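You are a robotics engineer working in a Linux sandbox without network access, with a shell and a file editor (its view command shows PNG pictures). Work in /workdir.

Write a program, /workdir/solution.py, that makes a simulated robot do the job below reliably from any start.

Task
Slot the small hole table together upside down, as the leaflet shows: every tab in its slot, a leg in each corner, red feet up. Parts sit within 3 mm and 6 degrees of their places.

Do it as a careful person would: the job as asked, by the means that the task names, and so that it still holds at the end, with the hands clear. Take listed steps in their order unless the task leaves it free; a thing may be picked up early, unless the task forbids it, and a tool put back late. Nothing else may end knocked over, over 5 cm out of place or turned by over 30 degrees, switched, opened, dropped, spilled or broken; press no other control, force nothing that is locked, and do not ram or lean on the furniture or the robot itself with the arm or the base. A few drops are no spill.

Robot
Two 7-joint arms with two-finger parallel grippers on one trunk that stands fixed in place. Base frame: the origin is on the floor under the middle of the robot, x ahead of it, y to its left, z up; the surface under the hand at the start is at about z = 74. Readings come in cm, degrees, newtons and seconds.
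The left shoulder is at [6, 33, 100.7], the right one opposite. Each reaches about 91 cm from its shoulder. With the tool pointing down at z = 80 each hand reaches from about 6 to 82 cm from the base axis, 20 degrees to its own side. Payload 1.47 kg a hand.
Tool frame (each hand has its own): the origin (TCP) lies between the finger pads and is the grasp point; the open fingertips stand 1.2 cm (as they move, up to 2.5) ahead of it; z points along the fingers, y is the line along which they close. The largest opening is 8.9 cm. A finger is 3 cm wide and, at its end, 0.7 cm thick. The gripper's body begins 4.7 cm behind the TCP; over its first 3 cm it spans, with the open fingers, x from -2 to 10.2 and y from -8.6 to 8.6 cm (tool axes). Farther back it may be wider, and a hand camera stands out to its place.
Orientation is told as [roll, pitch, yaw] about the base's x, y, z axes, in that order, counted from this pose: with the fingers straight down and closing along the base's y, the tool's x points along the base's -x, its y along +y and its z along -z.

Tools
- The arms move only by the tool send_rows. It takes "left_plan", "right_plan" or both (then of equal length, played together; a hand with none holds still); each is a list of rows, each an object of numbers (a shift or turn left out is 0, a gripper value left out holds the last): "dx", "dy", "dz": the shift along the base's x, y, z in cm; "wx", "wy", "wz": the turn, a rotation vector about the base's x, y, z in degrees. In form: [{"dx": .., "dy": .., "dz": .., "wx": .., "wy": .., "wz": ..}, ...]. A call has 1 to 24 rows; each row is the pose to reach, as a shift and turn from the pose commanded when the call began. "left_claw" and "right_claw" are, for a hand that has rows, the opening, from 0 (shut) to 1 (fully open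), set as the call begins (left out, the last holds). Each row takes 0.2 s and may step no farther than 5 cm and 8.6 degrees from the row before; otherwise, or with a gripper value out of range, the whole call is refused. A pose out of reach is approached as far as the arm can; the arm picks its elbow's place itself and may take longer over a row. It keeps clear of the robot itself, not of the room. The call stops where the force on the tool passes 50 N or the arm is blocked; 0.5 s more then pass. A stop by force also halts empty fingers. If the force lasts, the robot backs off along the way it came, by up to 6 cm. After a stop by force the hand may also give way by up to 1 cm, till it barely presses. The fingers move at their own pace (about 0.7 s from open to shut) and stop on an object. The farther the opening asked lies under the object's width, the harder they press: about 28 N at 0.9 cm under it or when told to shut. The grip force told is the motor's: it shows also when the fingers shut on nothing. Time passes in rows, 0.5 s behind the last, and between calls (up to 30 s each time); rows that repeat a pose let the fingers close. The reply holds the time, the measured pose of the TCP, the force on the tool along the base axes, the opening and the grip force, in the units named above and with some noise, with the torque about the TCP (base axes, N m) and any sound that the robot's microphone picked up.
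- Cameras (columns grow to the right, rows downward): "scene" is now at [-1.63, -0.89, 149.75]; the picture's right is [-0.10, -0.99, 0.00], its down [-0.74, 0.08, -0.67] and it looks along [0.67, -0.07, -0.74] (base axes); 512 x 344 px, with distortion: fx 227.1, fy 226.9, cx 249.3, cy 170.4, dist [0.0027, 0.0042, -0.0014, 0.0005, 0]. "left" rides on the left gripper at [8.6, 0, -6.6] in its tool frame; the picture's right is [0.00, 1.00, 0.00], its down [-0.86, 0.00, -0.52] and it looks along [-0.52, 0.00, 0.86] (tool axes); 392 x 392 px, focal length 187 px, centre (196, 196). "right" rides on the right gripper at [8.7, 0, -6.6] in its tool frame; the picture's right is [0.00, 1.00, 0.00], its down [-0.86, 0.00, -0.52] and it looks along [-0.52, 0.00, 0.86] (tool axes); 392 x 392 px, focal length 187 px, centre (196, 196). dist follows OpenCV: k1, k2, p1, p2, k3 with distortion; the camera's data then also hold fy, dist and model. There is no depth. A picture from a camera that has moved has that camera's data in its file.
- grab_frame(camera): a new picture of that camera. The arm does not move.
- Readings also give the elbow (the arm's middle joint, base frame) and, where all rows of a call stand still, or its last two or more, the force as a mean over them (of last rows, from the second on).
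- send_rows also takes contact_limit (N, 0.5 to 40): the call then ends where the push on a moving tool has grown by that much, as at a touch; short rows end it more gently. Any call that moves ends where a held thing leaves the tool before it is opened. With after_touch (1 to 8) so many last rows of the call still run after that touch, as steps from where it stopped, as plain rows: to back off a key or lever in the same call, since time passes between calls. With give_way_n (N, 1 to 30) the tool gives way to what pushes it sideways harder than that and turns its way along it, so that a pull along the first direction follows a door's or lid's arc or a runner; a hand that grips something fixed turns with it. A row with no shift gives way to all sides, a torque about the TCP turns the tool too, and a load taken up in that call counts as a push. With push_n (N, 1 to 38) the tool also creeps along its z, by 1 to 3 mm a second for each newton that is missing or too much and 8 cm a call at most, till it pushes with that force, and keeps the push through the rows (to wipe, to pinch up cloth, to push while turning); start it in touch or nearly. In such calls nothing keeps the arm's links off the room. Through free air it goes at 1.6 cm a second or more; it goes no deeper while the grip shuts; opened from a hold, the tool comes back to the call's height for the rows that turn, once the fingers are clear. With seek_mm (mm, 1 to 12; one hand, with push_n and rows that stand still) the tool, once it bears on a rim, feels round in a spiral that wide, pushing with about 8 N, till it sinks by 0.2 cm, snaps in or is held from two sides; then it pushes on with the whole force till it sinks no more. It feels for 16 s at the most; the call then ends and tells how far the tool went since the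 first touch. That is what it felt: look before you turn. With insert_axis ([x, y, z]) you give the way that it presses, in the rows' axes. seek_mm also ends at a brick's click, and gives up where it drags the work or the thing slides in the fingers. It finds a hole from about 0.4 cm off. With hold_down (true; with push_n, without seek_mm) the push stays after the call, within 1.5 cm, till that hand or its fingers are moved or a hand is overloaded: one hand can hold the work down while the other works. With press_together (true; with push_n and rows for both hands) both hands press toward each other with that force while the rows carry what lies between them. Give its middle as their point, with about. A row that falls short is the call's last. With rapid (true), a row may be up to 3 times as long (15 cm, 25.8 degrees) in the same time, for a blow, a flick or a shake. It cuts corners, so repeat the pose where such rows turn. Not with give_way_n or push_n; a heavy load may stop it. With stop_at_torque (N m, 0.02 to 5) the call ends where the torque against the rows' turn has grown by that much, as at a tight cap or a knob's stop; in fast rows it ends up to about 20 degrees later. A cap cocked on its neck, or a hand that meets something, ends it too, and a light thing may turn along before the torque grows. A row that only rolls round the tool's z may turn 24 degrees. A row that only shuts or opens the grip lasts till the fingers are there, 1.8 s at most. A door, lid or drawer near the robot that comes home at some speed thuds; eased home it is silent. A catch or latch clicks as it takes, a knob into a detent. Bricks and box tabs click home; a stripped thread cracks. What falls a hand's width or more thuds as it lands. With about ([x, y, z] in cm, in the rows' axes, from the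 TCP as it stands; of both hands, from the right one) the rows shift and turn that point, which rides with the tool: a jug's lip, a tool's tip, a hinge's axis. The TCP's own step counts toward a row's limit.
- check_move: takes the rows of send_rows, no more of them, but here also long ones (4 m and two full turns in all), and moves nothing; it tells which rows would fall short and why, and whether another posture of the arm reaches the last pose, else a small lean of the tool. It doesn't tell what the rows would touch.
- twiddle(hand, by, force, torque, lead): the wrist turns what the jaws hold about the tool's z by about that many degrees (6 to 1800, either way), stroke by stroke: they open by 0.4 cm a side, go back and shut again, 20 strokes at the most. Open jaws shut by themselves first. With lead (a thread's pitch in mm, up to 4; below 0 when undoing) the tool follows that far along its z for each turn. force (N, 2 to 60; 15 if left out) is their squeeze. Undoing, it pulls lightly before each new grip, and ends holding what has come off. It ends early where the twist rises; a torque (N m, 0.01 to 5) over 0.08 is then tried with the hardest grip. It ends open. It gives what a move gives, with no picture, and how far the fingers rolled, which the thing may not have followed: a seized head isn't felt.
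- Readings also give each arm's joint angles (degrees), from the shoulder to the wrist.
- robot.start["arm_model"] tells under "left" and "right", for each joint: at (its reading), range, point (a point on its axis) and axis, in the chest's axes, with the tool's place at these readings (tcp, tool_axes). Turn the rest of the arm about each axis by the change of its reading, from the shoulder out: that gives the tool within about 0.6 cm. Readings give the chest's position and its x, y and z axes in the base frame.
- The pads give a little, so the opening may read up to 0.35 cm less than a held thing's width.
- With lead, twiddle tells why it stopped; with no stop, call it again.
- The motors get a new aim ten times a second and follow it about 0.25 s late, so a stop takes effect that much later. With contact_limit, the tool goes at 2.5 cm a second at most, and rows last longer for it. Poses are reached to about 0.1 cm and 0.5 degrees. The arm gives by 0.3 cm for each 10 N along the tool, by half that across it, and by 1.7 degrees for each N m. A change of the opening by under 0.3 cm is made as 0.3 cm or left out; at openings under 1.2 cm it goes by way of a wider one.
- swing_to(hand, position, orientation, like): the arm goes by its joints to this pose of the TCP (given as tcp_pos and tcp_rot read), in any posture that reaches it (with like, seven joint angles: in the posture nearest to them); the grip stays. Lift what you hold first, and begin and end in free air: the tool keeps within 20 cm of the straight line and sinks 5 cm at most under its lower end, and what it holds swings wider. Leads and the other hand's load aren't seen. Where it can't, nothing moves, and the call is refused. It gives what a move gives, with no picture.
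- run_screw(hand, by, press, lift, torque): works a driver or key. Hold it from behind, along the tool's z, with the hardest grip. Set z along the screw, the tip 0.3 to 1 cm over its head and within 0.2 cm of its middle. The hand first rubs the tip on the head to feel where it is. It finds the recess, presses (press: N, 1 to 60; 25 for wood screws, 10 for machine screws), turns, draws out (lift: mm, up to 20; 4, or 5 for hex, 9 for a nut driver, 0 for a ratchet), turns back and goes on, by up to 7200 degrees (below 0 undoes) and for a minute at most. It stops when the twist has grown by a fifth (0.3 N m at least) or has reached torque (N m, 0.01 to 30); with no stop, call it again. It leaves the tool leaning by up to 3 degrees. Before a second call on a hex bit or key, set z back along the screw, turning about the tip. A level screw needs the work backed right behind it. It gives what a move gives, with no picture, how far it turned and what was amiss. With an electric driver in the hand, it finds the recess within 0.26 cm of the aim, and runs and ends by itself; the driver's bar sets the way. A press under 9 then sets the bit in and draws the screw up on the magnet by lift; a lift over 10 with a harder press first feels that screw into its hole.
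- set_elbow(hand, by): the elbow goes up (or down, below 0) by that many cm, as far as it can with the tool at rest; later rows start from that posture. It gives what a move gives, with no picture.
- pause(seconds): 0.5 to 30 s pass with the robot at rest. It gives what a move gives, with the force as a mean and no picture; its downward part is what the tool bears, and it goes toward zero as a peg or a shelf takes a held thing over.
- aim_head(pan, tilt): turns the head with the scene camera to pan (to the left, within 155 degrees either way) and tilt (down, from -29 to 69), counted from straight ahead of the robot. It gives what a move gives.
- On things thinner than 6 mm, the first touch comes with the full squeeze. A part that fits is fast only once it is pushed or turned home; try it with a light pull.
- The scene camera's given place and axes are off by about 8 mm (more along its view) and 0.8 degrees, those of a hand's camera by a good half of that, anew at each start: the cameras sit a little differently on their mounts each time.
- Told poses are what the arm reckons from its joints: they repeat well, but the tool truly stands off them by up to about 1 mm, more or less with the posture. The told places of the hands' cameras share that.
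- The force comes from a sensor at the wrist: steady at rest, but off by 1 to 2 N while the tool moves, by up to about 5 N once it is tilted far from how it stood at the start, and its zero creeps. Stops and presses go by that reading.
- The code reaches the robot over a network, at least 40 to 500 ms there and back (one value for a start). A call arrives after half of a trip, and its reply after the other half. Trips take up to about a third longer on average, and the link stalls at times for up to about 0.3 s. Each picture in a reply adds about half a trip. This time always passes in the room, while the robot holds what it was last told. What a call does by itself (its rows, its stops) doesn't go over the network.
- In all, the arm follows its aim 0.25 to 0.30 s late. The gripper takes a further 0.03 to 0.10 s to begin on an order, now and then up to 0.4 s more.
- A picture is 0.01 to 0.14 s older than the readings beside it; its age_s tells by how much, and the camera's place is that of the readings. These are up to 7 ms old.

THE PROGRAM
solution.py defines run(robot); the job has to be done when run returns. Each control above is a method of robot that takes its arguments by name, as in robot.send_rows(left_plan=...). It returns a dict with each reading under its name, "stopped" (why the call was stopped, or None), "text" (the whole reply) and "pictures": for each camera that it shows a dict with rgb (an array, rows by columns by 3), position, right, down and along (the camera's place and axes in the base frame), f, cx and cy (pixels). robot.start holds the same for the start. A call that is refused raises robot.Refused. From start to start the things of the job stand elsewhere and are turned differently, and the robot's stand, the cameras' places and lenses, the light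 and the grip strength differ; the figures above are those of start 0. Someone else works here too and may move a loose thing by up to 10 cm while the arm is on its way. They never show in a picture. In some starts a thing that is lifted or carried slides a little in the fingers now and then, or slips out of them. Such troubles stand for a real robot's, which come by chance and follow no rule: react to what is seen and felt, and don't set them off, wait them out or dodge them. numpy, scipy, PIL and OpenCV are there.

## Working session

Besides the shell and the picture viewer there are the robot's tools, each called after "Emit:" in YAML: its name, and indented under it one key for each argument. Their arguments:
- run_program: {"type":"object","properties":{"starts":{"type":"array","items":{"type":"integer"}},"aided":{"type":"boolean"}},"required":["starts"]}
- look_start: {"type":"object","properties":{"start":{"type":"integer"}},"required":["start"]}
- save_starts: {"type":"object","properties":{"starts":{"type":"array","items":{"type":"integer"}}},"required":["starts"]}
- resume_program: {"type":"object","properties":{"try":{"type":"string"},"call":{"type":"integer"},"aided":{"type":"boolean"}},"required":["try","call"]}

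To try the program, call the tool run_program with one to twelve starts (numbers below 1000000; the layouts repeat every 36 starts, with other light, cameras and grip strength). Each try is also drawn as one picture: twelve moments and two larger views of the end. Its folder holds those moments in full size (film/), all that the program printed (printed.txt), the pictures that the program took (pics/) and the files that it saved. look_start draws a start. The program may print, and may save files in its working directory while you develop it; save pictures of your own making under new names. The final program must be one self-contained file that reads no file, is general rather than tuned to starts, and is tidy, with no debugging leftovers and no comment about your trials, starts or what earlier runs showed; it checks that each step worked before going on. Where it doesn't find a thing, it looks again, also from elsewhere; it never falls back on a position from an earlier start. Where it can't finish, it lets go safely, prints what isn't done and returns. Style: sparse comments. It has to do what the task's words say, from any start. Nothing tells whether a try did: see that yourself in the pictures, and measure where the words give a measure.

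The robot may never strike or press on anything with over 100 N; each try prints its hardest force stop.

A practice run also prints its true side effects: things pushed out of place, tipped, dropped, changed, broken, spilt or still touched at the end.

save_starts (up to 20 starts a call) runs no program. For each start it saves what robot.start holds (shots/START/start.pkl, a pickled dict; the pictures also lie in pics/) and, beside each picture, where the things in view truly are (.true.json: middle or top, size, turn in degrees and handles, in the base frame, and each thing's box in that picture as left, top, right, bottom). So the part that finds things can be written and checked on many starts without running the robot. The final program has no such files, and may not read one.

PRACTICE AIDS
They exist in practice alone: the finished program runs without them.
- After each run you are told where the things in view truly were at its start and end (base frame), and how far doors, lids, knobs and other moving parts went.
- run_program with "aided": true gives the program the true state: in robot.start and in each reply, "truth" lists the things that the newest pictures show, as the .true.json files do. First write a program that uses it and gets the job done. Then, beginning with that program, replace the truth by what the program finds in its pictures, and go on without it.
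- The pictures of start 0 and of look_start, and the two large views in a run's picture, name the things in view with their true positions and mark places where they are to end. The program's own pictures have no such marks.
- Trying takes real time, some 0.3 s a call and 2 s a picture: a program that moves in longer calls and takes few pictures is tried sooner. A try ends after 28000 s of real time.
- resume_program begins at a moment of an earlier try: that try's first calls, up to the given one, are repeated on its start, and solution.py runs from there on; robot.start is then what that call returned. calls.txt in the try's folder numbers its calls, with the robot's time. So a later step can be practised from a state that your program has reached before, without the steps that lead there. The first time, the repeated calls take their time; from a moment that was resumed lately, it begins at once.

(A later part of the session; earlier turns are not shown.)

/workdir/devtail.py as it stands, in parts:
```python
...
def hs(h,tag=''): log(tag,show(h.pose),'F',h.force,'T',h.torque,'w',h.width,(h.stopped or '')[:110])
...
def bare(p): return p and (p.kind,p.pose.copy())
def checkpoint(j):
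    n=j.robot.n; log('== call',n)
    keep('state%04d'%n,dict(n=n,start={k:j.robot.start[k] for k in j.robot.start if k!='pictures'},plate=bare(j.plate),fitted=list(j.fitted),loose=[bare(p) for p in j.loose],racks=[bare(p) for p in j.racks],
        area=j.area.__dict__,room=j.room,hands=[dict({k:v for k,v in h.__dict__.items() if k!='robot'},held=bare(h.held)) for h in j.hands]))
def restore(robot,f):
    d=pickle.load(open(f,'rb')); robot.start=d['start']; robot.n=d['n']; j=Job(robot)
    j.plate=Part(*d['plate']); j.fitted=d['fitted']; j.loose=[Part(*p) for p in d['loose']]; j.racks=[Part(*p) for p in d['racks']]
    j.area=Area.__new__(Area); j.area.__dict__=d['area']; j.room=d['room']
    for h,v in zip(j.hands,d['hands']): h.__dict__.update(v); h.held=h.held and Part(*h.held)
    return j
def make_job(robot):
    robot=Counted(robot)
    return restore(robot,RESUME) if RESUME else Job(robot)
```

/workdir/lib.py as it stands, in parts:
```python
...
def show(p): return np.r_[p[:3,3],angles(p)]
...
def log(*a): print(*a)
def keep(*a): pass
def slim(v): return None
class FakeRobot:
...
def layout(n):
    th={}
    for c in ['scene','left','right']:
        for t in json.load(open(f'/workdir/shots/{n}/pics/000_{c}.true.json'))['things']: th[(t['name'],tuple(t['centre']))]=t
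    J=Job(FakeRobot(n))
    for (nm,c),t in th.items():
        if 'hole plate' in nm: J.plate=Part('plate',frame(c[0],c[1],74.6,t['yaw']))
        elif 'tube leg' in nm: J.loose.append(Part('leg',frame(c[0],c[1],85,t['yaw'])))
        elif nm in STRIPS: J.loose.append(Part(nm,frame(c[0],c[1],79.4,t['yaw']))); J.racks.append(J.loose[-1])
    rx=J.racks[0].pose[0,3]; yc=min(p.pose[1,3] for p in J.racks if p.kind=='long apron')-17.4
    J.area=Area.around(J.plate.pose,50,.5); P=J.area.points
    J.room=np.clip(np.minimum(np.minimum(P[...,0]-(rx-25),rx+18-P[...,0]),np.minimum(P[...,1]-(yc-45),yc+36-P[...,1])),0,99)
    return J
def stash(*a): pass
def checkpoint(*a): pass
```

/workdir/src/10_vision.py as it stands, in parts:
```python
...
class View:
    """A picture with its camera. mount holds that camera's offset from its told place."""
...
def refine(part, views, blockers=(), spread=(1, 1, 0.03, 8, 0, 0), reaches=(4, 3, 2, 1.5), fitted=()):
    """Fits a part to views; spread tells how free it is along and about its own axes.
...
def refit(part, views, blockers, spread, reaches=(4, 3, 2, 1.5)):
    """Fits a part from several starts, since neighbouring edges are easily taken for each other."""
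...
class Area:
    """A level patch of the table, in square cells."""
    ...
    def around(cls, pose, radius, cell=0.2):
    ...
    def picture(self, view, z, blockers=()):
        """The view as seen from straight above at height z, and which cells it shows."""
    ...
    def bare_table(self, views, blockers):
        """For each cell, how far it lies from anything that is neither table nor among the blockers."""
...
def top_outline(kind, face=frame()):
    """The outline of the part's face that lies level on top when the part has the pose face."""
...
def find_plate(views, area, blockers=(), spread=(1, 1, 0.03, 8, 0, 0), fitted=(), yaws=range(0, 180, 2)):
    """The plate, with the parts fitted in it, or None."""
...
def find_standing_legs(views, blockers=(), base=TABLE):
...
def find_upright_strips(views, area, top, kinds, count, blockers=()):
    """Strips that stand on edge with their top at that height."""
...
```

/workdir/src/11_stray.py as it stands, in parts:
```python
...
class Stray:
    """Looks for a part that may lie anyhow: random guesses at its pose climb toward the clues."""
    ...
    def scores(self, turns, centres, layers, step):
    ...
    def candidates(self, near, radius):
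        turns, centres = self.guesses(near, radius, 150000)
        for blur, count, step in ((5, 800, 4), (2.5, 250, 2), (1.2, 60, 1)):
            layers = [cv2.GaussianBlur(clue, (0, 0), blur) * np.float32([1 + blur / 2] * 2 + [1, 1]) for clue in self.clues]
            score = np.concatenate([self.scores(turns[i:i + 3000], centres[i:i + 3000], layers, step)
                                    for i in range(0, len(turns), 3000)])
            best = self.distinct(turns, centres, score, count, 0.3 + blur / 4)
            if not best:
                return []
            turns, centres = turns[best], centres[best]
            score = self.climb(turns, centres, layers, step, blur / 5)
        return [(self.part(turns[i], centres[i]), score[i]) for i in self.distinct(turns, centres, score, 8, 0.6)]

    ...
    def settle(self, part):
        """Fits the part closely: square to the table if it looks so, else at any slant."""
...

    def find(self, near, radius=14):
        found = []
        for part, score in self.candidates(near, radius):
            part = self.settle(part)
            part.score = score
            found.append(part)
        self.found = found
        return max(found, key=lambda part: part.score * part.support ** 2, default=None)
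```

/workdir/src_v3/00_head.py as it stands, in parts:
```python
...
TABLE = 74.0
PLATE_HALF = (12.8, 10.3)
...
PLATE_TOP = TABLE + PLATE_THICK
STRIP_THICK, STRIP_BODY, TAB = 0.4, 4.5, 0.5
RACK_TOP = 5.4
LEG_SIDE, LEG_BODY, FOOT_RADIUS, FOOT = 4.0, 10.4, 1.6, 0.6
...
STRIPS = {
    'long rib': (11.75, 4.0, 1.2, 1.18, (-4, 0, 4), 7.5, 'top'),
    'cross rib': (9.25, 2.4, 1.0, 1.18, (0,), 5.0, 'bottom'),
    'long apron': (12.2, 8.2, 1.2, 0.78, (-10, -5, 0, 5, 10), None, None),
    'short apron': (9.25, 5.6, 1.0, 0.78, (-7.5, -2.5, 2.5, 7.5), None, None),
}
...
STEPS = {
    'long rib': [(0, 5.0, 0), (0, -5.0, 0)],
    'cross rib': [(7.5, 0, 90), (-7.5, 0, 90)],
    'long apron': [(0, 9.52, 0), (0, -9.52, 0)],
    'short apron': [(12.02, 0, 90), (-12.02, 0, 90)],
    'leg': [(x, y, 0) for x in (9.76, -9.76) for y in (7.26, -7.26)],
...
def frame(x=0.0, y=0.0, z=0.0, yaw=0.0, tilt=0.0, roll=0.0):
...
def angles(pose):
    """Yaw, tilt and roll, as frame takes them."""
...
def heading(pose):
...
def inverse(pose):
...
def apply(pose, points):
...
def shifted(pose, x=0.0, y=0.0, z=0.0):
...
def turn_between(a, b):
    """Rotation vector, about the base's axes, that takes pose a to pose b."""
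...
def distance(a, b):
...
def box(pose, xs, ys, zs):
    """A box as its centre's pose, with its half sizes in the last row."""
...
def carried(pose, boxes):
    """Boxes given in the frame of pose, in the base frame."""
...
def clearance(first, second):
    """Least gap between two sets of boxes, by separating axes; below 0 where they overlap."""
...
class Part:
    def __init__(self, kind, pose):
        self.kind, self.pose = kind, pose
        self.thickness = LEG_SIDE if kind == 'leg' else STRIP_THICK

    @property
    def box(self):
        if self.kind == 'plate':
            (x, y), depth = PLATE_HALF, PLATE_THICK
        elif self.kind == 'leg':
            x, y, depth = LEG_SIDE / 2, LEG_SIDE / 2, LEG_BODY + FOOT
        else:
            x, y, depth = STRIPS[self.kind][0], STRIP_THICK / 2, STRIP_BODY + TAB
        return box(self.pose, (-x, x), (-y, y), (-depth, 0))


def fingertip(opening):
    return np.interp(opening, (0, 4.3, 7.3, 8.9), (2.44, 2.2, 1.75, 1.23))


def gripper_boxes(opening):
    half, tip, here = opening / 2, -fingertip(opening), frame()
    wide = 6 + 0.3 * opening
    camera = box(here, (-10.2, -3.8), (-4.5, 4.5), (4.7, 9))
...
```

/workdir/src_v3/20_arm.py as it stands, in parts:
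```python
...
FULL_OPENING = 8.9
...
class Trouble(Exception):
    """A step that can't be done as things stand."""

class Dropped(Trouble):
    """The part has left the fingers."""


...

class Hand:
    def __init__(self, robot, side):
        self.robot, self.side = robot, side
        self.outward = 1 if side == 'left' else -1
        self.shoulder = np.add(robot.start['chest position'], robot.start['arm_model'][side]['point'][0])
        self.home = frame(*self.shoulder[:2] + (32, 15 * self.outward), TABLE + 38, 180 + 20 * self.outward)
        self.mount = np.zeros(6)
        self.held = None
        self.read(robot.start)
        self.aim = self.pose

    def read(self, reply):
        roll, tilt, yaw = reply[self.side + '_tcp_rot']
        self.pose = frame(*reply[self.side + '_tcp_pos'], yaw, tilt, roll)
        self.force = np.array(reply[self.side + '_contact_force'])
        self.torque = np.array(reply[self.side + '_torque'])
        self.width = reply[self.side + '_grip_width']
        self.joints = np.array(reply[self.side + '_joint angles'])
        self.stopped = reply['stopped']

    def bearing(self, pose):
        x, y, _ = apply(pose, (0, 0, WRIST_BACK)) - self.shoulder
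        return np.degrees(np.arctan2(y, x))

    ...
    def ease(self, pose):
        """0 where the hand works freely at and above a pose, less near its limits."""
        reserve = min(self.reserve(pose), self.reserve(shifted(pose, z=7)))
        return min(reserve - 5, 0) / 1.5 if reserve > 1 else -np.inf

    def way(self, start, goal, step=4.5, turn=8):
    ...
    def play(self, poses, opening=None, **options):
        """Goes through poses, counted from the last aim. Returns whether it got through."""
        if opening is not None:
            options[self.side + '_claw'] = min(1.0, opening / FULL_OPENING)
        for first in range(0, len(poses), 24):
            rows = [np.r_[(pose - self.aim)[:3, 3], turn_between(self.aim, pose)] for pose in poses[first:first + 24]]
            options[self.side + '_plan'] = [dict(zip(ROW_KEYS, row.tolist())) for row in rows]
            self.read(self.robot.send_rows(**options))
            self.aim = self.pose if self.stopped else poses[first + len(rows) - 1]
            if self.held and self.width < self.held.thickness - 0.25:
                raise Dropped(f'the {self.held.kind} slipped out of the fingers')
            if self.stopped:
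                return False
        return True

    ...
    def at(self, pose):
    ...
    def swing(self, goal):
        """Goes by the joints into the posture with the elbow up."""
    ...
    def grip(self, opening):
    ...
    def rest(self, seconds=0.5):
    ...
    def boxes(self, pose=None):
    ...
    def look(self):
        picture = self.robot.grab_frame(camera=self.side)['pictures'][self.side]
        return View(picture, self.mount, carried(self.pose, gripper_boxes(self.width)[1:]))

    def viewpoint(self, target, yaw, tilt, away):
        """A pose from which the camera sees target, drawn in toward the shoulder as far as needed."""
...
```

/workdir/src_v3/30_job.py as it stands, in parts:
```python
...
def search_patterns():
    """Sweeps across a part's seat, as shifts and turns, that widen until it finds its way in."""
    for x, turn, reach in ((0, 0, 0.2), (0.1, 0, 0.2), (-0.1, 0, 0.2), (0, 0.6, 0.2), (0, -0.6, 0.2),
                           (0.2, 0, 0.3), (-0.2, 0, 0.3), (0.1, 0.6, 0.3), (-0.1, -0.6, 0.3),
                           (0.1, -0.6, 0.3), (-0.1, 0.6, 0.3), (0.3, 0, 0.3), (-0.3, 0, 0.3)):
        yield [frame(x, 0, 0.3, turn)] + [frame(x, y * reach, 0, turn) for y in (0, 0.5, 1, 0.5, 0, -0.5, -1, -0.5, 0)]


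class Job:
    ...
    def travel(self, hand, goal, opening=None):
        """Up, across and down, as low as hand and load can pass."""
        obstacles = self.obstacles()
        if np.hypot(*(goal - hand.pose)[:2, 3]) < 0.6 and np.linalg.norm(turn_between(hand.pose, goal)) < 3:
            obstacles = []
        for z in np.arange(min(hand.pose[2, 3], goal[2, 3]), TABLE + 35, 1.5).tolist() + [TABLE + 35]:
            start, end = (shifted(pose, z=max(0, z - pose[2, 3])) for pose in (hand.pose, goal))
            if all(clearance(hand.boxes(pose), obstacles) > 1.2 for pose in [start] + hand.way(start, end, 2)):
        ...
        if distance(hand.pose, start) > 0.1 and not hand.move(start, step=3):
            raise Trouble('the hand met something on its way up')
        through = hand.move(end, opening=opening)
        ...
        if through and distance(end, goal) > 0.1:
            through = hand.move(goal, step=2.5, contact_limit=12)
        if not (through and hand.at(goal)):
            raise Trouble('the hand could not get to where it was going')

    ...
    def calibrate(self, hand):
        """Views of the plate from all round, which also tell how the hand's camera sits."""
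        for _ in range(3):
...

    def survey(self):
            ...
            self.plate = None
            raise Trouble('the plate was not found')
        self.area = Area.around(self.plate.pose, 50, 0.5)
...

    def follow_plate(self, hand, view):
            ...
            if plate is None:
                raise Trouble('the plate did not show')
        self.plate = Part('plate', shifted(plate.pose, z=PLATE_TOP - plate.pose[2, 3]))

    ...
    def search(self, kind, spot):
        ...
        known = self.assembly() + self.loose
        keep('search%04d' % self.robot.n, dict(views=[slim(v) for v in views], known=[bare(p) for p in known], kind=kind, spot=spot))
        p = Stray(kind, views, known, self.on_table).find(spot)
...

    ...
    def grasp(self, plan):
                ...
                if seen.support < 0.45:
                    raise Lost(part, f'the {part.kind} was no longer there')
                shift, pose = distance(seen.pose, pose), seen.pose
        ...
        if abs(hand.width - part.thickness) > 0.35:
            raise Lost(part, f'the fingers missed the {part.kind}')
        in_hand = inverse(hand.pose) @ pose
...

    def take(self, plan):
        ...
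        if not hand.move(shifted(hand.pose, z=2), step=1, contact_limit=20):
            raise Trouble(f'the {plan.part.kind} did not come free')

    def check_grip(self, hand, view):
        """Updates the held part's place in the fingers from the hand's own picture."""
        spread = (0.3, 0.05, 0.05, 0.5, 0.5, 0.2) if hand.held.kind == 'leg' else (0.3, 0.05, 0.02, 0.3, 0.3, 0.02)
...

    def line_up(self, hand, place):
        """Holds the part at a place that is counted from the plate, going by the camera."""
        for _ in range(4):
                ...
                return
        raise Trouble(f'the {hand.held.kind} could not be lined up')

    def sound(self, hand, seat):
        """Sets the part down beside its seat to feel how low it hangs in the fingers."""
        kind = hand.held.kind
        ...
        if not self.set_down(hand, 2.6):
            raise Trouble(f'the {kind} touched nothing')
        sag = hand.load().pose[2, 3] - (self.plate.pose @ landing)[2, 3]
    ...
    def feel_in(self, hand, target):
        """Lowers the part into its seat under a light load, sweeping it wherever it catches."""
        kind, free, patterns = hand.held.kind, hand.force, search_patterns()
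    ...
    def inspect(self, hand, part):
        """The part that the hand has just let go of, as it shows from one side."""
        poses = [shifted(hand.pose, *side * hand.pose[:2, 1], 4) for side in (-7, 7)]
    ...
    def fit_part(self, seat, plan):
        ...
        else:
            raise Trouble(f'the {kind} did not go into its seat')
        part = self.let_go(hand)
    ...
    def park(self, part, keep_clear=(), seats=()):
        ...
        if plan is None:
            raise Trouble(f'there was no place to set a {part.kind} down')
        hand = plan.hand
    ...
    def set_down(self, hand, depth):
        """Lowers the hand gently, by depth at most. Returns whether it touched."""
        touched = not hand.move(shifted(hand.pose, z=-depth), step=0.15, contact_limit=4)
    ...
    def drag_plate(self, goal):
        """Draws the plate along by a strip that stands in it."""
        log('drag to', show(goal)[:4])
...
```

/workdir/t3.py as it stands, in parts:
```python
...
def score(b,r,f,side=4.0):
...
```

View /workdir/v/a.png

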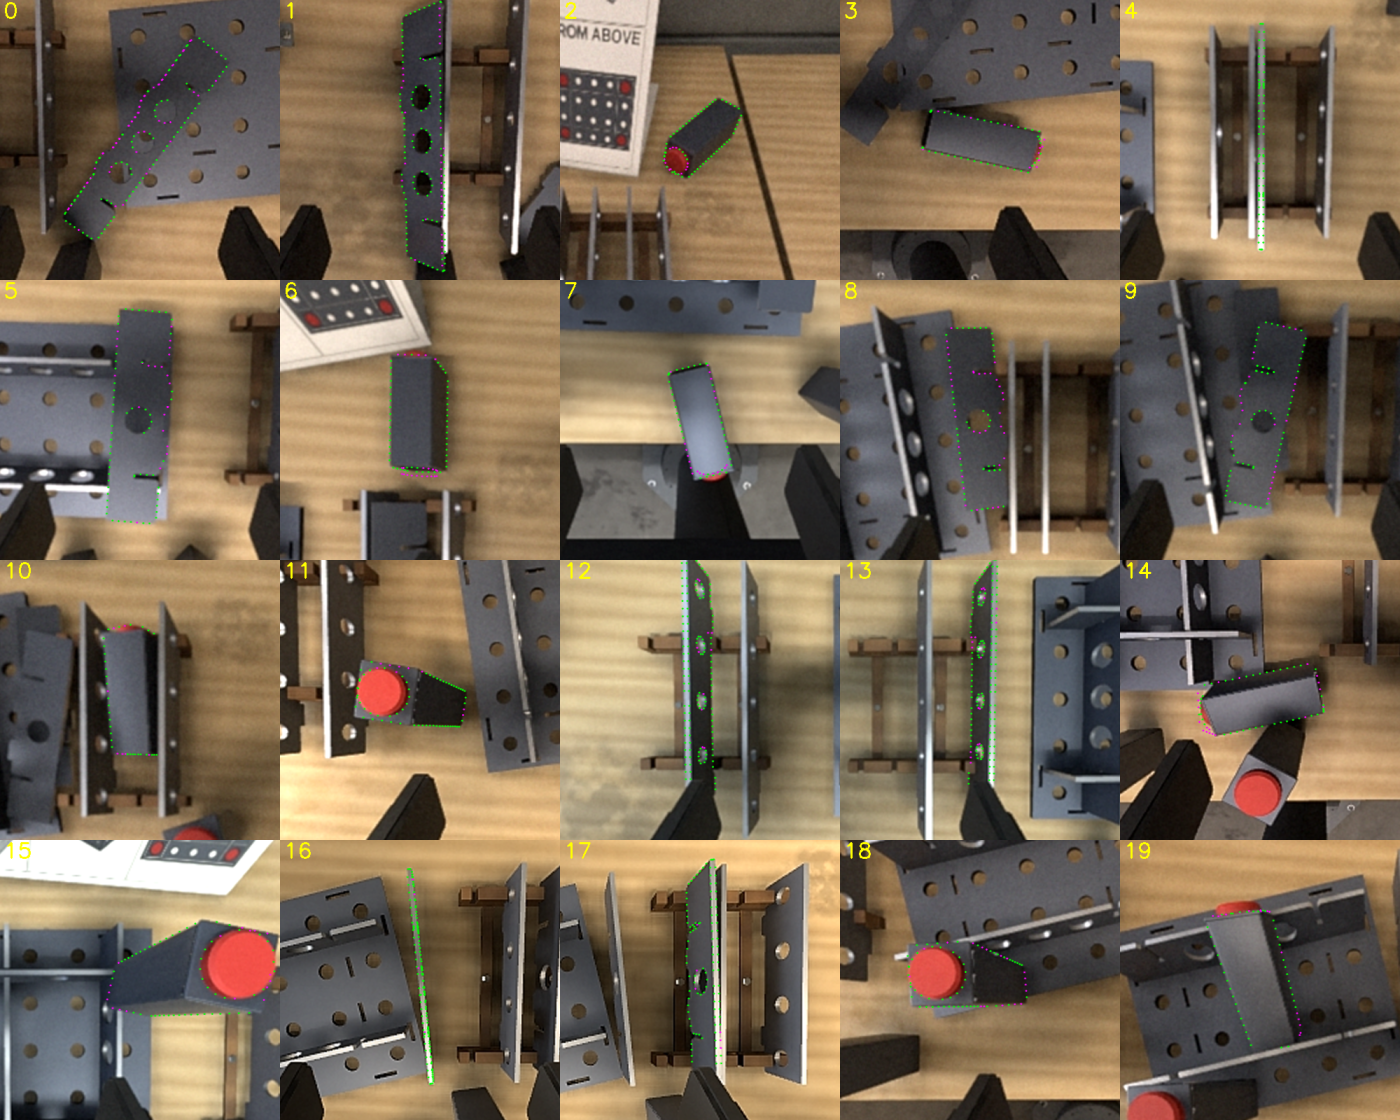

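```bash
cd /workdir && python3 - <<'E'
s=open('src/20_arm.py').read()
a=s.index('class Dropped'); b=s.index('class Hand')
s=s[:a]+'''class Slipped(Trouble):
    def __init__(self, part):
        super().__init__(f'a {part.kind} slipped out of the fingers')
        self.part = part


'''+s[b:]
s=s.replace("        self.held = None\n        self.read(robot.start)","        self.held = self.grasp = None\n        self.read(robot.start)")
s=s.replace('''        self.stopped = reply['stopped']
''','''        self.stopped = reply['stopped']
        if self.held and self.width < self.grasp.width / 2:
            part, self.held, self.aim = self.load(), None, self.pose
            raise Slipped(part)
''')
s=s.replace('''            if self.held and self.width < self.held.thickness - 0.25:
                raise Dropped(f'the {self.held.kind} slipped out of the fingers')
''','')
s=s.replace("        if opening is not None:\n            options","        if opening is not None and not self.held:\n            options")
s=s.replace('''        self.torque = np.array(reply[self.side + '_torque'])
        self.width''','''        self.torque = np.array(reply[self.side + '_torque'])  # dev
        self.width''').replace("""        self.joints = np.array(reply[self.side + '_joint angles'])""","""        self.joints = np.array(reply[self.side + '_joint angles'])  # dev""")
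s=s.replace('''        """0 where the hand works freely at and above a pose, less near its limits."""
''','''        """0 where the hand works freely at and above a pose, less near its limits."""
        if pose[2, 2] < 0.2:
            return -np.inf
''')
open('src/20_arm.py','w').write(s)
s=open('src/00_head.py').read()
s=s.replace("        self.thickness = LEG_SIDE if kind == 'leg' else STRIP_THICK\n","")
s=s.replace('''        return box(self.pose, (-x, x), (-y, y), (-depth, 0))
''','''        return box(self.pose, (-x, x), (-y, y), (-depth, 0))

    @property
    def centre(self):
        return self.box[:3, 3]

    @property
    def upright(self):
        return self.pose[2, 2] > np.cos(np.radians(1))
''')
open('src/00_head.py','w').write(s)
E
rm src/30_job.py
cat > src/25_grasps.py <<'E'


# ---------------------------------------------------------------- grasps

# The hand's pose on a part before and after the fingers close.
Grasp = collections.namedtuple('Grasp', 'pose hold width opening cost')
Plan = collections.namedtuple('Plan', 'merit part hand start grasp end blocking')
NO_PLAN = -8


def seat_of(kind, place):
    x, y, yaw = place
    return frame(x, y, LEG_BODY + FOOT if kind == 'leg' else STRIP_BODY, yaw)


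def alike(kind, pose):
    """The poses in which a part looks the same."""
    return [pose @ frame(yaw=yaw) for yaw in range(0, 360, 90 if kind == 'leg' else 180)]


def nearest_alike(kind, pose, to):
    return min(alike(kind, pose), key=lambda other: np.linalg.norm(turn_between(other, to)))


def sits_at(part, pose, within=0.3):
    pose = nearest_alike(part.kind, pose, part.pose)
    return (np.linalg.norm(part.centre - Part(part.kind, pose).centre) < within
            and np.linalg.norm(turn_between(pose, part.pose)) < 5)


def way_out(hand_pose):
    """The steepest direction in which the fingers slide off what lies between them."""
    up = (0, 0, 1) - hand_pose[2, 1] * hand_pose[:3, 1]
    return up / np.linalg.norm(up)


def fitting_grasps(kind):
    """Grasps from above on a part that stands upright."""
    if kind == 'leg':
        holds = [(frame(max(0, tilt - 45) / 15, 0, -1.4, tilt=tilt), abs(tilt - 15) / 15) for tilt in (15, 0, 30, 45, 60)]
        return [Grasp(hold, hold, LEG_SIDE, 6.5, cost) for hold, cost in holds]
    holds = [(frame(x, 0, -0.6, tilt=tilt), abs(tilt - 25) / 12 + abs(x) / 2)
             for tilt, x in ((25, 0), (35, 0), (15, -1.5), (45, 0), (35, 2), (45, 2), (25, -2), (45, 4))]
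    return [Grasp(hold, hold, STRIP_THICK, 2.2, cost) for hold, cost in holds]


def rescue_grasps(kind):
    """Grasps at either end of a part that may lie anyhow. A twisted one turns it as the fingers close."""
    found = []
    if kind == 'leg':
        for tilt, depth, twist in itertools.product((-60, -45, -30, 0, 25, 50, 75), (3, 1.4), (0, -25, 25)):
            hold = frame(0.9 * np.sign(tilt), 0, -depth, tilt=tilt)
            cost = abs(twist) / 12 + (depth < 2) + abs(tilt) / 60
            found.append(Grasp(frame(yaw=twist) @ hold, hold, LEG_SIDE, 7.2 if twist else 6, cost))
    else:
        styles = ((0.6, 25, 2.2), (0.6, 0, 2.2), (0.6, 45, 2.2), (0.6, 10, 1.3), (-1.3, 0, 2.2))
        for x, (depth, tilt, opening), twist in itertools.product((0, -3, 3, -6, 6), styles, (0, -25, 25)):
            pad, hand = frame(x, 0, -1), frame(z=1 - depth, tilt=tilt)
            cost = abs(x) / 2.5 + abs(twist) / 15 + 2 * (depth < 0) + (opening < 2) + abs(tilt - 15) / 30
            found.append(Grasp(pad @ frame(roll=twist) @ hand, pad @ hand, STRIP_THICK, opening + abs(twist) / 20, cost))
    flip = frame(z=-(LEG_BODY + FOOT if kind == 'leg' else STRIP_BODY), roll=180)
    return found + [grasp._replace(pose=flip @ grasp.pose, hold=flip @ grasp.hold) for grasp in found]


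def edge_grasps(kind):
    """Grasps across a strip that lies flat, with the fingertips just short of what it lies on."""
    _, tab, half, *_ = STRIPS[kind]
    found = []
    for x, yaw, tilt in itertools.product((0, 2.6, -2.6, tab, -tab), (0, 180), (0, 15)):
        beside_tab = abs(abs(x) - tab)
        if not 0.1 < beside_tab < half + 1.9:
            width = STRIP_BODY + TAB * (beside_tab < half)
            across = frame(x, 0, -width / 2, roll=90) @ frame(z=0.1, yaw=yaw)
            hold = across @ frame(tilt / 20, tilt=tilt) @ frame(-tilt / 10, 0, fingertip(width + 1.5))
            found.append(Grasp(hold, hold, width, width + 1.5, abs(abs(x) - 2.6) / 3 + tilt / 6))
    return found


def by_edges(grasp):
    return grasp.width > LEG_SIDE
E
cat > src/30_scene.py <<'E'


# ---------------------------------------------------------------- what stands where

TABLE_TOP = box(frame(z=TABLE), (20, 130), (-120, 120), (-5, 0))


class Scene:
    """What is known of the kit and the table, and the plans that follow from it."""

    def __init__(self, hands):
        self.hands = hands
        self.plate = None
        self.fitted = []
        self.loose = []
        self.missing = []
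        self.slots = []
        self.furniture = [TABLE_TOP]
        self.area = self.room = None

    def assembly(self):
        return [self.plate] + [Part(kind, self.plate.pose @ seat) for kind, seat in self.fitted]

    def parts(self):
        return (self.assembly() if self.plate else []) + self.loose

    def obstacles(self, *but):
        return [part.box for part in self.parts()
                if not any(part.kind == other.kind and distance(part.pose, other.pose) < 0.8 for other in but)]

    def rack_boxes(self):
        return [box(slot.pose, (-8, 8), (-1.9, 1.9), (-RACK_TOP, -3.4)) for slot in self.slots]

    def loose_legs(self, but=None):
        return [part for part in self.loose if part.kind == 'leg' and part.upright and part is not but]

    def open_seats(self, kind):
        seats = [seat_of(kind, place) for place in STEPS[kind]]
        return [seat for seat in seats if all(distance(seat, taken) > 1 for _, taken in self.fitted)]

    def astray(self, part):
        over_plate = box(self.plate.pose, *((-half, half) for half in PLATE_HALF), (0, 15))
        return not part.upright or clearance([part.box], [over_plate]) < 0

    def note(self, part):
        """Books a part that was seen as fitted or as loose."""
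        for seat in self.open_seats(part.kind):
            if sits_at(part, self.plate.pose @ seat, 0.35):
                return self.fitted.append((part.kind, seat))
        self.loose.append(part)

    def map_table(self, views):
        """Maps the bare table, and takes what stands behind the plate for a wall."""
        self.area = Area.around(self.plate.pose, 50, 0.5)
        self.room = self.area.bare_table(views, self.obstacles() + self.rack_boxes())
        self.furniture = [TABLE_TOP] + self.rack_boxes()
        x, y = self.plate.pose[:2, 3]
        for side in np.arange(y - 20, y + 21, 4):
            ahead = np.c_[np.arange(x + 14, x + 46), np.full(32, side)]
            for foot in ahead[~self.on_table(ahead)][:1]:
                self.furniture.append(box(frame(*foot, TABLE, tilt=15), (1, 6), (-2, 2), (0, 25)))

    def on_table(self, points):
        filled = cv2.morphologyEx((self.room > 0).astype(np.float32), cv2.MORPH_CLOSE, np.ones((11, 11)))
        return self.area.value(filled, points) > 0.5

    def room_for(self, part, hand_pose, opening):
        """The loose legs in the way of the hand at that pose, or None if something else is."""
        legs, gripper = self.loose_legs(part), carried(hand_pose, gripper_boxes(opening))
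        if clearance(gripper, self.obstacles(part, *legs) + self.furniture) < 0.2:
            return None
        return [leg for leg in legs if distance(leg.pose, hand_pose) < 35 and clearance(gripper, [leg.box]) < 0.6]

    def ways_to_hold(self, part, grasps=None):
        """Plans, as yet without an end, for taking a part; the best come first."""
        ways = []
        grasps = grasps or fitting_grasps(part.kind)
        for hand, pose, grasp in itertools.product(self.hands, alike(part.kind, part.pose), grasps):
            ease = hand.ease(pose @ grasp.pose)
            blocking = self.room_for(part, pose @ grasp.pose, grasp.opening) if ease > -np.inf else None
            if blocking is not None:
                ways.append(Plan(ease - grasp.cost - 3 * len(blocking), part, hand, pose, grasp, None, blocking))
        return sorted(ways, key=lambda way: -way.merit)

    def best_plan(self, ways, target, check_room=True):
        """The best of the ways that also bring the part to target, or None."""
        plans = [way._replace(merit=way.merit + way.hand.ease(end @ way.grasp.hold), end=end)
                 for way in ways for end in alike(way.part.kind, target)]
        best = None
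        for plan in sorted(plans, key=lambda plan: -plan.merit):
            if plan.merit <= (best.merit if best else -np.inf):
                break
            blocking = self.room_for(plan.part, plan.end @ plan.grasp.hold, plan.grasp.opening) if check_room else []
            if blocking is not None and (best is None or plan.merit - 3 * len(blocking) > best.merit):
                best = plan._replace(merit=plan.merit - 3 * len(blocking), blocking=plan.blocking + blocking)
        return best

    def pairing(self, ways, seats, plate_pose, check_room=True):
        """Shares out parts, given by their ways to hold, among seats: a merit, and seats with plans."""
        plans = [[self.best_plan(options, plate_pose @ seat, check_room) for seat in seats] for options in ways]
        merits = np.array([[max(plan.merit, NO_PLAN + 1) if plan else NO_PLAN for plan in row] for row in plans])
        pairs = list(zip(*linear_sum_assignment(merits, maximize=True)))
        return sum(merits[pair] for pair in pairs), [(seats[j], plans[i][j]) for i, j in pairs]

    def corridor(self, goal):
        """The plate's boxes on its way to a goal."""
        shift = (goal - self.plate.pose)[:2, 3]
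        return [Part('plate', shifted(self.plate.pose, *share * shift)).box for share in np.linspace(0.2, 1, 5)]

    def working_place(self):
        """Where the plate should lie for the arms to reach all its open seats."""
        ways = {kind: [self.ways_to_hold(part) for part in self.loose if part.kind == kind] for kind in STRIPS}
        leg_holds = [[pose @ grasp.hold for pose in alike('leg', seat) for grasp in fitting_grasps('leg')[::2]]
                     for seat in self.open_seats('leg')]

        def merit(pose):
            if not any(ways.values()):
                return sum(max([NO_PLAN] + [hand.ease(pose @ hold) for hand in self.hands for hold in holds])
                           for holds in leg_holds)
            return sum(self.pairing(options, self.open_seats(kind), pose, False)[0]
                       for kind, options in ways.items() if options)

        start, legs = self.plate.pose, self.loose_legs()
        fixed = self.rack_boxes() + [part.box for part in self.loose if part.kind != 'leg']
        best, best_merit = start, merit(start) + 3
        snug = min(0.6, clearance([self.plate.box], fixed) - 0.05)
        inner = [(i * (PLATE_HALF[0] - 2), j * (PLATE_HALF[1] - 2), 0) for i in (-1, 0, 1) for j in (-1, 0, 1)]
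        for x, y in itertools.product(range(-24, 7, 2), np.arange(-12, 12.1, 1.5)):
            goal, effort = shifted(start, x, y), 0.15 * np.hypot(x, y)
            if -effort < best_merit:
                continue
            corridor = self.corridor(goal)
            bare = min(self.area.value(self.room, apply(step, inner)).min() for step in corridor)
            if bare < 1 or clearance(corridor, fixed) < snug:
                continue
            value = merit(goal) - effort - sum(clearance(corridor, [leg.box]) < 2 for leg in legs)
            if value > best_merit:
                best, best_merit = goal, value
        return best

    def free_spots(self, part, roll, keep_clear):
        """Poses, with their merits, in which a part so rolled rests on the bare table."""
        shape = Part(part.kind, frame(roll=roll)).box
        reach = np.abs(shape[:3, :3]) @ shape[3, :3]
        resting = frame(*(0, 0, TABLE + reach[2]) - shape[:3, 3], roll=roll)
        corners = [(i * max(reach[0] - 2, 0), j * max(reach[1] - 2, 0), 0) for i in (-1, 0, 1) for j in (-1, 1)]
        others = self.obstacles(part) + self.furniture[1:] + list(keep_clear)
        points = self.area.points[::4, ::4][self.room[::4, ::4] > 4]
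        spots = []
        for point, yaw in itertools.product(points, range(0, 360 if roll else 90 if part.kind == 'leg' else 180, 45)):
            place = frame(*point, 0, yaw)
            bare = self.area.value(self.room, apply(place, corners)).min()
            gap = clearance([Part(part.kind, place @ resting).box], others) if bare > 4 else 0
            if gap > 1.5:
                tight = (bare < 5) + (gap < 2.5)
                merit = min(gap, 7) + min(bare, 8) / 2 - 3 * tight - np.linalg.norm(point - part.centre[:2]) / 12
                spots.append((merit, place @ resting))
        return sorted(spots, key=lambda spot: -spot[0])

    def prospect(self, part, pose):
        """How well a part could be dealt with from another pose."""
        resting, part.pose = part.pose, pose
        if part.upright:
            plans = [self.pairing([self.ways_to_hold(part)], self.open_seats(part.kind), self.plate.pose)[1][0][1]]
        elif part.kind == 'leg':
            plans = self.ways_to_hold(part, [grasp for grasp in rescue_grasps('leg') if grasp.pose[2, 2] > 0.6])
        else:
            plans = self.ways_to_hold(Part(part.kind, pose @ frame(roll=90 - angles(pose)[2] % 180)), edge_grasps(part.kind))
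        part.pose = resting
        return plans[0].merit if plans and plans[0] else -np.inf

    def parking_plan(self, ways, roll=0, keep_clear=(), look_ahead=True):
        """A plan to set a part on the bare table, standing or rolled onto its side, or None."""
        ends = [frame(roll=roll, yaw=yaw) @ frame(yaw=turn) for yaw in (0,) for turn in (0, 90, 180, 270)]
        ways = [way for way in ways if not way.blocking and any((end @ way.grasp.hold)[2, 2] > 0.2 for end in ends)][:40]
        best, best_merit = None, -np.inf
        for merit, pose in self.free_spots(ways[0].part, roll, keep_clear)[:1500] if ways else ():
            if merit + ways[0].merit <= best_merit:
                break
            plan = self.best_plan(ways, pose)
            if plan is None or plan.blocking:
                continue
            merit += plan.merit
            if look_ahead and merit > best_merit:
                merit += self.prospect(plan.part, pose)
            if merit > best_merit:
                best, best_merit = plan, merit
        return best

    def handover_plan(self, way):
        """A plan by which the other hand takes a strip, held by its edges in that way, by its faces; or None."""
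        kind, giver = way.part.kind, way.hand
        taker = next(hand for hand in self.hands if hand is not giver)
        fingers = gripper_boxes(way.grasp.opening)
        takings = []
        for turn, x, tilt in itertools.product((0, 180), np.arange(-6, 6.1, 0.5), (0, 15, 30)):
            hold = frame(x, 0, -0.6, tilt=tilt)
            grasp = Grasp(hold, hold, STRIP_THICK, 2.2, abs(x) / 2 + abs(tilt - 15) / 30)
            if clearance(carried(frame(yaw=turn) @ hold, gripper_boxes(2.2)), carried(way.grasp.hold, fingers)) > 1:
                takings.append((turn, grasp))
        takings = sorted(takings, key=lambda taking: taking[1].cost)[:12]
        obstacles, best = self.obstacles(way.part) + self.furniture, None
        for x, y, z, yaw, roll in itertools.product((44, 52), (0, -8, 8), (12, 20), range(0, 360, 15), (-45, 45)):
            pose = frame(x, y, TABLE + z, yaw, roll=roll)
            giving = pose @ way.grasp.hold
            ease = giver.ease(giving) - z / 20 - abs(y) / 20
            for turn, grasp in takings if ease > -np.inf else ():
                taking = pose @ frame(yaw=turn) @ grasp.hold
                apart = giver.outward * (giving - taking)[1, 2]
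                merit = ease + taker.ease(taking) - grasp.cost + 2 * apart
                if apart > 0.6 and merit > (best.merit if best else -np.inf) and clearance(
                        np.vstack([carried(giving, fingers), carried(taking, fingers)]), obstacles) > 2:
                    best = Plan(merit, Part(kind, pose), taker, pose @ frame(yaw=turn), grasp, None, [])
        return best
E
cat > src/31_job.py <<'E'


# ---------------------------------------------------------------- the job

STIFFNESS = 21.0
PATIENCE = 24

# Heights above its seat at which a part may catch on something. It rests on the first
# when it is set down 1 cm nearer the plate's middle along the axes in ASIDE.
RIMS = {'long rib': (0.5,), 'cross rib': (4.5, 2.25, 0.5), 'long apron': (5.0, 4.5, 0.5),
        'short apron': (5.0, 4.5, 0.5), 'leg': (4.5,)}
ASIDE = {'long rib': (0, 1), 'cross rib': (1, 1), 'long apron': (0, 1), 'short apron': (1, 0), 'leg': (1, 1)}


class DeadEnd(Exception):
    """The job can't be finished."""


def search_patterns():
    """Sweeps across a part's seat, as shifts and turns, that widen until it finds its way in."""
    for x, turn, reach in ((0, 0, 0.2), (0.1, 0, 0.2), (-0.1, 0, 0.2), (0, 0.6, 0.2), (0, -0.6, 0.2),
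                           (0.2, 0, 0.3), (-0.2, 0, 0.3), (0.1, 0.6, 0.3), (-0.1, -0.6, 0.3),
                           (0.1, -0.6, 0.3), (-0.1, 0.6, 0.3), (0.3, 0, 0.3), (-0.3, 0, 0.3)):
        yield [frame(x, 0, 0.3, turn)] + [frame(x, y * reach, 0, turn) for y in (0, 0.5, 1, 0.5, 0, -0.5, -1, -0.5, 0)]


class Job(Scene):
    def __init__(self, robot):
        super().__init__([Hand(robot, side) for side in ('left', 'right')])
        self.robot = robot
        self.busy = self.hands[0]
        self.doubt = None
        self.done = False

    # Moving about

    def holder(self):
        return next((hand for hand in self.hands if hand.held), None)

    def use(self, hand):
        """Sends every other empty hand out of the way."""
        for other in self.hands:
            if other is not hand and not other.held and not other.at(other.home):
                self.travel(other, other.home, FULL_OPENING)
        self.busy = hand or self.busy

    def travel(self, hand, goal, opening=None):
        """Up, across and down. A load passes as low as it can, an empty hand above all parts."""
        obstacles = self.obstacles() + [TABLE_TOP] + [b for other in self.hands if other is not hand for b in other.boxes()]
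        across, lowest = np.hypot(*(goal - hand.pose)[:2, 3]), min(hand.pose[2, 3], goal[2, 3])
        if across < 0.6 and np.linalg.norm(turn_between(hand.pose, goal)) < 3:
            obstacles = []
        elif across > 8 and not hand.held:
            lowest = max(lowest, TABLE + 16)
        for z in np.arange(lowest, TABLE + 35, 1.5).tolist() + [TABLE + 35]:
            start, end = (shifted(pose, z=max(0, z - pose[2, 3])) for pose in (hand.pose, goal))
            if all(clearance(hand.boxes(pose), obstacles) > 1.2 for pose in [start] + hand.way(start, end, 2)):
                break
        if distance(hand.pose, start) > 0.1 and not hand.move(start, step=3):
            raise Trouble('the hand met something on its way up')
        through = hand.move(end, opening=opening)
        if through and not hand.at(end):
            hs(hand, '   SWING to %s from' % show(end))
            hand.move(shifted(hand.pose, z=max(0, TABLE + 25 - hand.pose[2, 3])))
            hand.swing(shifted(end, z=max(0, TABLE + 25 - end[2, 3])))
            through = hand.move(end)
        if through and distance(end, goal) > 0.1:
            through = hand.move(goal, step=2.5, contact_limit=12)
        if not (through and hand.at(goal)):
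            hs(hand, '   SHORT of %s at' % show(goal))
            raise Trouble('the hand could not get to where it was going')

    def withdraw(self):
        """Takes the hands out of whatever they are among."""
        for hand in sorted(self.hands, key=lambda hand: bool(hand.held)):
            if hand.pose[2, 3] < TABLE + 24:
                hand.move(hand.pose, opening=max(2.2, hand.width + 1))
                clear = shifted(hand.pose, *6 * way_out(hand.pose))
                hand.move(clear, shifted(clear, z=max(0, TABLE + 18 - clear[2, 3])), step=2)

    def look_at(self, hand, target, yaw=180, tilt=25, away=28):
        pose = hand.viewpoint(np.maximum(target, (40, -60, 0)), yaw, tilt, away)
        if pose is None:
            return []
        self.use(hand)
        self.travel(hand, shifted(pose, z=max(0, TABLE + (24 if hand.held else 16) - pose[2, 3])), FULL_OPENING)
        view = hand.look()
        view.blockers += [hand.load().box] if hand.held else []
        return [view]

    def look_around(self, spot, away=25):
        """Views of a spot from above and from several sides."""
        hand = self.holder() or min(self.hands, key=lambda hand: abs(hand.shoulder[1] - spot[1]))
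        target = np.r_[spot[:2], TABLE + 3]
        return [view for x, y, tilt in ((0, -11, 30), (0, 0, 25), (0, 11, 30), (10, 0, 20), (0, 0, 55))
                for view in self.look_at(hand, target + (x, y, 0), 180, tilt, away)]

    # Finding the kit

    def unfold(self):
        for hand in self.hands:
            above = shifted(hand.pose, z=max(0, hand.home[2, 3] - hand.pose[2, 3]))
            hand.move(above, frame(*hand.home[:3, 3], *angles(above)), opening=FULL_OPENING)
        for hand in self.hands:
            hand.swing(hand.home)

    def plate_guesses(self):
        for pan in (0, 25, -25):
            self.use(None)
            self.robot.aim_head(pan=pan, tilt=45)
            view = View(self.robot.grab_frame(camera='scene')['pictures']['scene'])
            area = Area((30, 95), (-50, 50), 0.4)
            yield area.search([view], PLATE_TOP, top_outline('plate'), range(0, 180, 3), 1, 2)[0][0]
        for y in (0, 20, -20):
            yield frame(60, y, TABLE)

    def calibrate(self, hand):
        """Views of the plate from all round, which also tell how the hand's camera sits."""
        for _ in range(3):
            views, plates = [], []
            for x, y, turn, tilt, away in ((0, 0, 0, 30, 30), (0, 0, -90, 30, 27), (0, 0, -50, 0, 27),
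                                           (-4, 0, 45, 15, 28), (-8, 8, 0, 10, 34), (0, 14, 0, 30, 28)):
                target = self.plate.pose[:3, 3] + (x, y * hand.outward, 0)
                for view in self.look_at(hand, target, 180 + turn * hand.outward, tilt, away):
                    views.append(view)
                    plates.append(find_plate([view], Area.around(self.plate.pose, 16), spread=(1, 1, 1, 5, 1, 1)))
                if not any(plates):
                    return []
            plates = [plate for plate in plates if plate]
            mount, self.plate, support = calibrate(plates)
            log('mount', mount, show(self.plate.pose), support, len(plates))
            if len(plates) >= 4 and support > 0.75:
                hand.mount[:] = mount
                return views
            self.plate = Part('plate', frame(*plates[-1].pose[:2, 3], PLATE_TOP, heading(plates[-1].pose)))
        return []

    def survey(self):
        self.unfold()
        for guess in self.plate_guesses():
            self.plate, views = Part('plate', guess), []
            for hand in self.hands:
                seen = self.calibrate(hand)
                if not seen:
                    break
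                views += seen
                for x, y, tilt, away in ((0, 28, 30, 28), (6, 28, 35, 42), (-14, 28, 10, 36), (-20, 8, 20, 32)):
                    views += self.look_at(hand, self.plate.pose[:3, 3] + (x, y * hand.outward, 0), 180, tilt, away)
            else:
                break
        else:
            raise DeadEnd('the plate was not found')
        legs = find_standing_legs(views)
        strips = find_upright_strips(views, Area.around(self.plate.pose, 45), TABLE + RACK_TOP, STRIPS, 12,
                                     [leg.box for leg in legs])
        self.slots = [Part(strip.kind, strip.pose) for strip in strips]
        for kind, places in STEPS.items():
            found = sorted((part for part in legs + strips if part.kind == kind), key=lambda part: -part.support)
            self.loose += found[:len(places)]
            self.missing += [Part(kind, self.plate.pose) for _ in places[len(found):]]
        self.map_table(views)
        log(*[f'{p.kind} {show(p.pose)[:4]} {p.support:.2f}' for p in self.loose], 'missing', [p.kind for p in self.missing])
        keep('survey', dict(views=[slim(v) for v in views], room=self.room))

    def follow_plate(self, views):
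        """Updates the plate from views. Returns whether they showed it."""
        blockers = [part.box for part in self.loose + [hand.load() for hand in self.hands if hand.held]]
        plate = refine(self.plate, views, blockers, (0.5, 0.5, 0.03, 3, 0, 0), fitted=self.fitted)
        log('   plate', show(plate.pose)[:4], round(plate.support, 2), plate.count)
        if plate.support < 0.65 or plate.count < 40:
            plate = find_plate(views, Area.around(self.plate.pose, 28), blockers, fitted=self.fitted,
                               yaws=heading(self.plate.pose) + np.arange(-60, 61, 2))
            log('   PLATE SEARCHED', plate and show(plate.pose))
        if plate:
            self.plate = Part('plate', shifted(plate.pose, z=PLATE_TOP - plate.pose[2, 3]))
        return bool(plate)

    def review(self, views, spot):
        """Counts the loose parts near a spot as missing if they don't show where they were."""
        for part in list(self.loose):
            if np.linalg.norm((part.centre - spot)[:2]) < 20:
                spread = (0.3, 0.3, 0.01, 3, 0, 0) if part.upright else (0.3, 0.3, 0.3, 2, 2, 2)
                seen = refit(part, views, self.obstacles(part), spread)
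                log('   review', part.kind, show(inverse(part.pose) @ seen.pose), round(seen.support, 2), seen.count)
                if seen.support > 0.55:
                    part.pose = seen.pose
                elif sum(len(sight.edges) for sight in seen.sights) > 100:
                    self.loose.remove(part)
                    self.missing.append(part)

    def recognise(self, views, spot):
        """Finds as many of the missing parts as show near a spot."""
        while self.missing:
            found = []
            for kind in {part.kind for part in self.missing}:
                hints = [part for part in self.missing + self.slots if part.kind == kind]
                hints += [Part(kind, self.plate.pose @ seat) for seat in self.open_seats(kind)]
                found += Stray(kind, views, self.parts(), self.on_table).find(spot, hints)
                keep('search%04d' % self.robot.n, dict(views=[slim(v) for v in views], known=[bare(p) for p in self.parts()], kind=kind, spot=spot, hints=[bare(p) for p in hints], area=self.area.__dict__, room=self.room))
            part = max(found, key=lambda part: part.merit, default=None)
            log('   FOUND', part and (part.kind, show(part.pose), round(part.support, 2), [s.count for s in part.sights], round(part.merit, 2)))
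            if part is None:
                return
            self.missing.remove(min((lost for lost in self.missing if lost.kind == part.kind),
                                    key=lambda lost: distance(lost.pose, part.pose)))
            self.note(part)

    def take_stock(self, spot):
        """Looks round a spot, and then farther afield, until the plate and all parts are accounted for."""
        grid = self.area.points[8::28, 8::28].reshape(-1, 2)
        grid = [np.r_[point, TABLE] for point in grid[self.on_table(grid)] if np.linalg.norm(point) < 95]
        plate_seen = False
        for away in (25, 33):
            visited, places = [], [spot]
            while places:
                views = self.look_around(places[0], away)
                visited.append(places[0])
                if views:
                    plate_seen |= self.follow_plate(views)
                    self.review(views, places[0])
                    self.recognise(views, places[0])
                wanted = [self.plate] * (not plate_seen) + self.missing
                if not wanted:
                    return
                places = sorted([wanted[0].centre] + grid, key=lambda place: np.linalg.norm(place - wanted[0].centre))
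                places = [place for place in places if np.linalg.norm((visited - place)[:, :2], axis=1).min() > 8]
        raise DeadEnd(f'a {wanted[0].kind} was not found')

    # Handling

    def grasp(self, plan):
        """Closes the hand on a part, looking at it on the way in."""
        part, hand, pose, grasp = plan.part, plan.hand, plan.start, plan.grasp
        log('take', part.kind, hand.side, show(pose), 'grasp', show(grasp.pose), 'merit', round(plan.merit, 1))
        spread = (0.4, 0.4, 0.01, 3, 0, 0) if part.upright else (0.3, 0.3, 0.2, 1.5, 1.5, 1.5)
        self.use(hand)
        for away in (6, 0):
            for _ in range(3):
                goal = shifted(pose @ grasp.pose, *away * way_out(pose @ grasp.pose))
                if away:
                    self.travel(hand, goal, grasp.opening)
                elif not hand.move(goal, step=2.5, contact_limit=8):
                    hs(hand, '   met')
                    if distance(hand.pose, goal) > 0.6:
                        raise Trouble(f'the fingers met something beside the {part.kind}')
                hand.rest()
                seen = refit(Part(part.kind, pose), [hand.look()], self.obstacles(part), spread)
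                log('   seen', show(inverse(pose) @ seen.pose), round(seen.support, 2), seen.count, 'F', hand.force)
                if seen.support < 0.4:
                    raise Trouble(f'the {part.kind} was no longer there')
                shift = distance(seen.pose, pose)
                pose = part.pose = seen.pose
                if shift < (0.3 if away else 0.2):
                    break
        if by_edges(grasp) and not hand.move(hand.pose @ frame(z=-1), step=0.15, contact_limit=3):
            hand.move(hand.pose @ frame(z=0.1))
        hand.grip(0)
        hs(hand, '   gripped')
        if abs(hand.width - grasp.width) > min(0.7, 0.6 * grasp.width):
            raise Trouble(f'the fingers missed the {part.kind}')
        offset = inverse(hand.pose) @ pose @ grasp.pose
        hand.held = Part(part.kind, frame(offset[0, 3], 0, offset[2, 3], tilt=angles(offset)[1]) @ inverse(grasp.hold))
        hand.grasp = grasp

    def take(self, plan):
        hand = plan.hand
        self.grasp(plan)
        self.loose.remove(plan.part)
        if not hand.move(shifted(hand.pose, *2 * way_out(hand.pose)), step=1, contact_limit=20):
            self.loose.append(self.let_go(hand))
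            raise Trouble(f'the {plan.part.kind} did not come free')

    def let_go(self, hand):
        part, hand.held = hand.load(), None
        hand.grip(hand.grasp.width + 1.4)
        hand.move(shifted(hand.pose, *4.5 * way_out(hand.pose)), step=1.5)
        return part

    def set_down(self, hand, depth):
        """Lowers the hand gently, by depth at most. Returns whether it touched."""
        touched = not hand.move(shifted(hand.pose, z=-depth), step=0.15, contact_limit=4)
        hs(hand, '   down')
        return touched

    def check_grip(self, hand, view, spread=None):
        """Updates the held part's place in the fingers from the hand's own picture."""
        usual = (0.3, 0.05, 0.05, 0.5, 0.5, 0.2) if hand.held.kind == 'leg' else (0.3, 0.05, 0.02, 0.3, 0.3, 0.02)
        seen = refine(hand.load(), [view], (), spread or usual, (8, 5, 3, 2, 1.5))
        log('   grip', show(inverse(hand.load().pose) @ seen.pose), round(seen.support, 2), seen.count)
        hand.held.pose = inverse(hand.pose) @ seen.pose

    def line_up(self, hand, place):
        """Holds the part at a place that is counted from the plate, going by the camera."""
        for _ in range(4):
            self.travel(hand, self.plate.pose @ place @ inverse(hand.held.pose))
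            hand.rest()
            view = hand.look()
            self.check_grip(hand, view)
            stash(self, hand, view)
            if not self.follow_plate([view]):
                raise Trouble('the plate did not show')
            log('   miss', show(inverse(self.plate.pose @ place) @ hand.load().pose))
            if distance(self.plate.pose @ place, hand.load().pose) < 0.35:
                return
        raise Trouble(f'the {hand.held.kind} could not be lined up')

    def sound(self, hand, seat):
        """Sets the part down beside its seat to feel how low it hangs in the fingers."""
        kind = hand.held.kind
        x, y = np.where(seat[:2, 3] > 0, -1, 1) * ASIDE[kind]
        landing = shifted(seat, x, y, RIMS[kind][0])
        self.line_up(hand, shifted(landing, z=1.6))
        if not self.set_down(hand, 2.6):
            raise Trouble(f'the {kind} touched nothing')
        sag = hand.load().pose[2, 3] - (self.plate.pose @ landing)[2, 3]
        log('   SAG', round(sag, 2))
        hand.held.pose = inverse(hand.pose) @ shifted(hand.load().pose, z=-sag)
        hand.move(shifted(hand.pose, z=0.7))

    def feel_in(self, hand, target):
        """Lowers the part into its seat under a light load, sweeping it wherever it catches."""
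        kind, free, patterns = hand.held.kind, hand.force, search_patterns()
        to_hand, offset, aim = inverse(hand.held.pose), frame(), RIMS[kind][0] + 0.7
        outward = np.sign((target - self.plate.pose)[:3, 3] @ target[:3, 1]) * ('apron' in kind)

        def pose(height, shift):
            return target @ frame(y=0.2 * outward * (height > 1), z=height) @ shift @ to_hand

        hand.move(pose(aim, offset))
        for _ in range(50):
            height, load = hand.load().pose[2, 3] - target[2, 3], hand.force[2] - free[2]
            log('     ', show(inverse(target) @ hand.load().pose @ frame(z=-5)) + [0, 0, 5, 0, 0, 0], 'F', (hand.force - free) @ target[:3, :3], 'aim', round(aim, 2), (hand.stopped or '')[:30])
            if load < 3:
                stops = [rim + gap for rim in RIMS[kind] for gap in (0.25, -0.25) if rim + gap < aim - 0.2]
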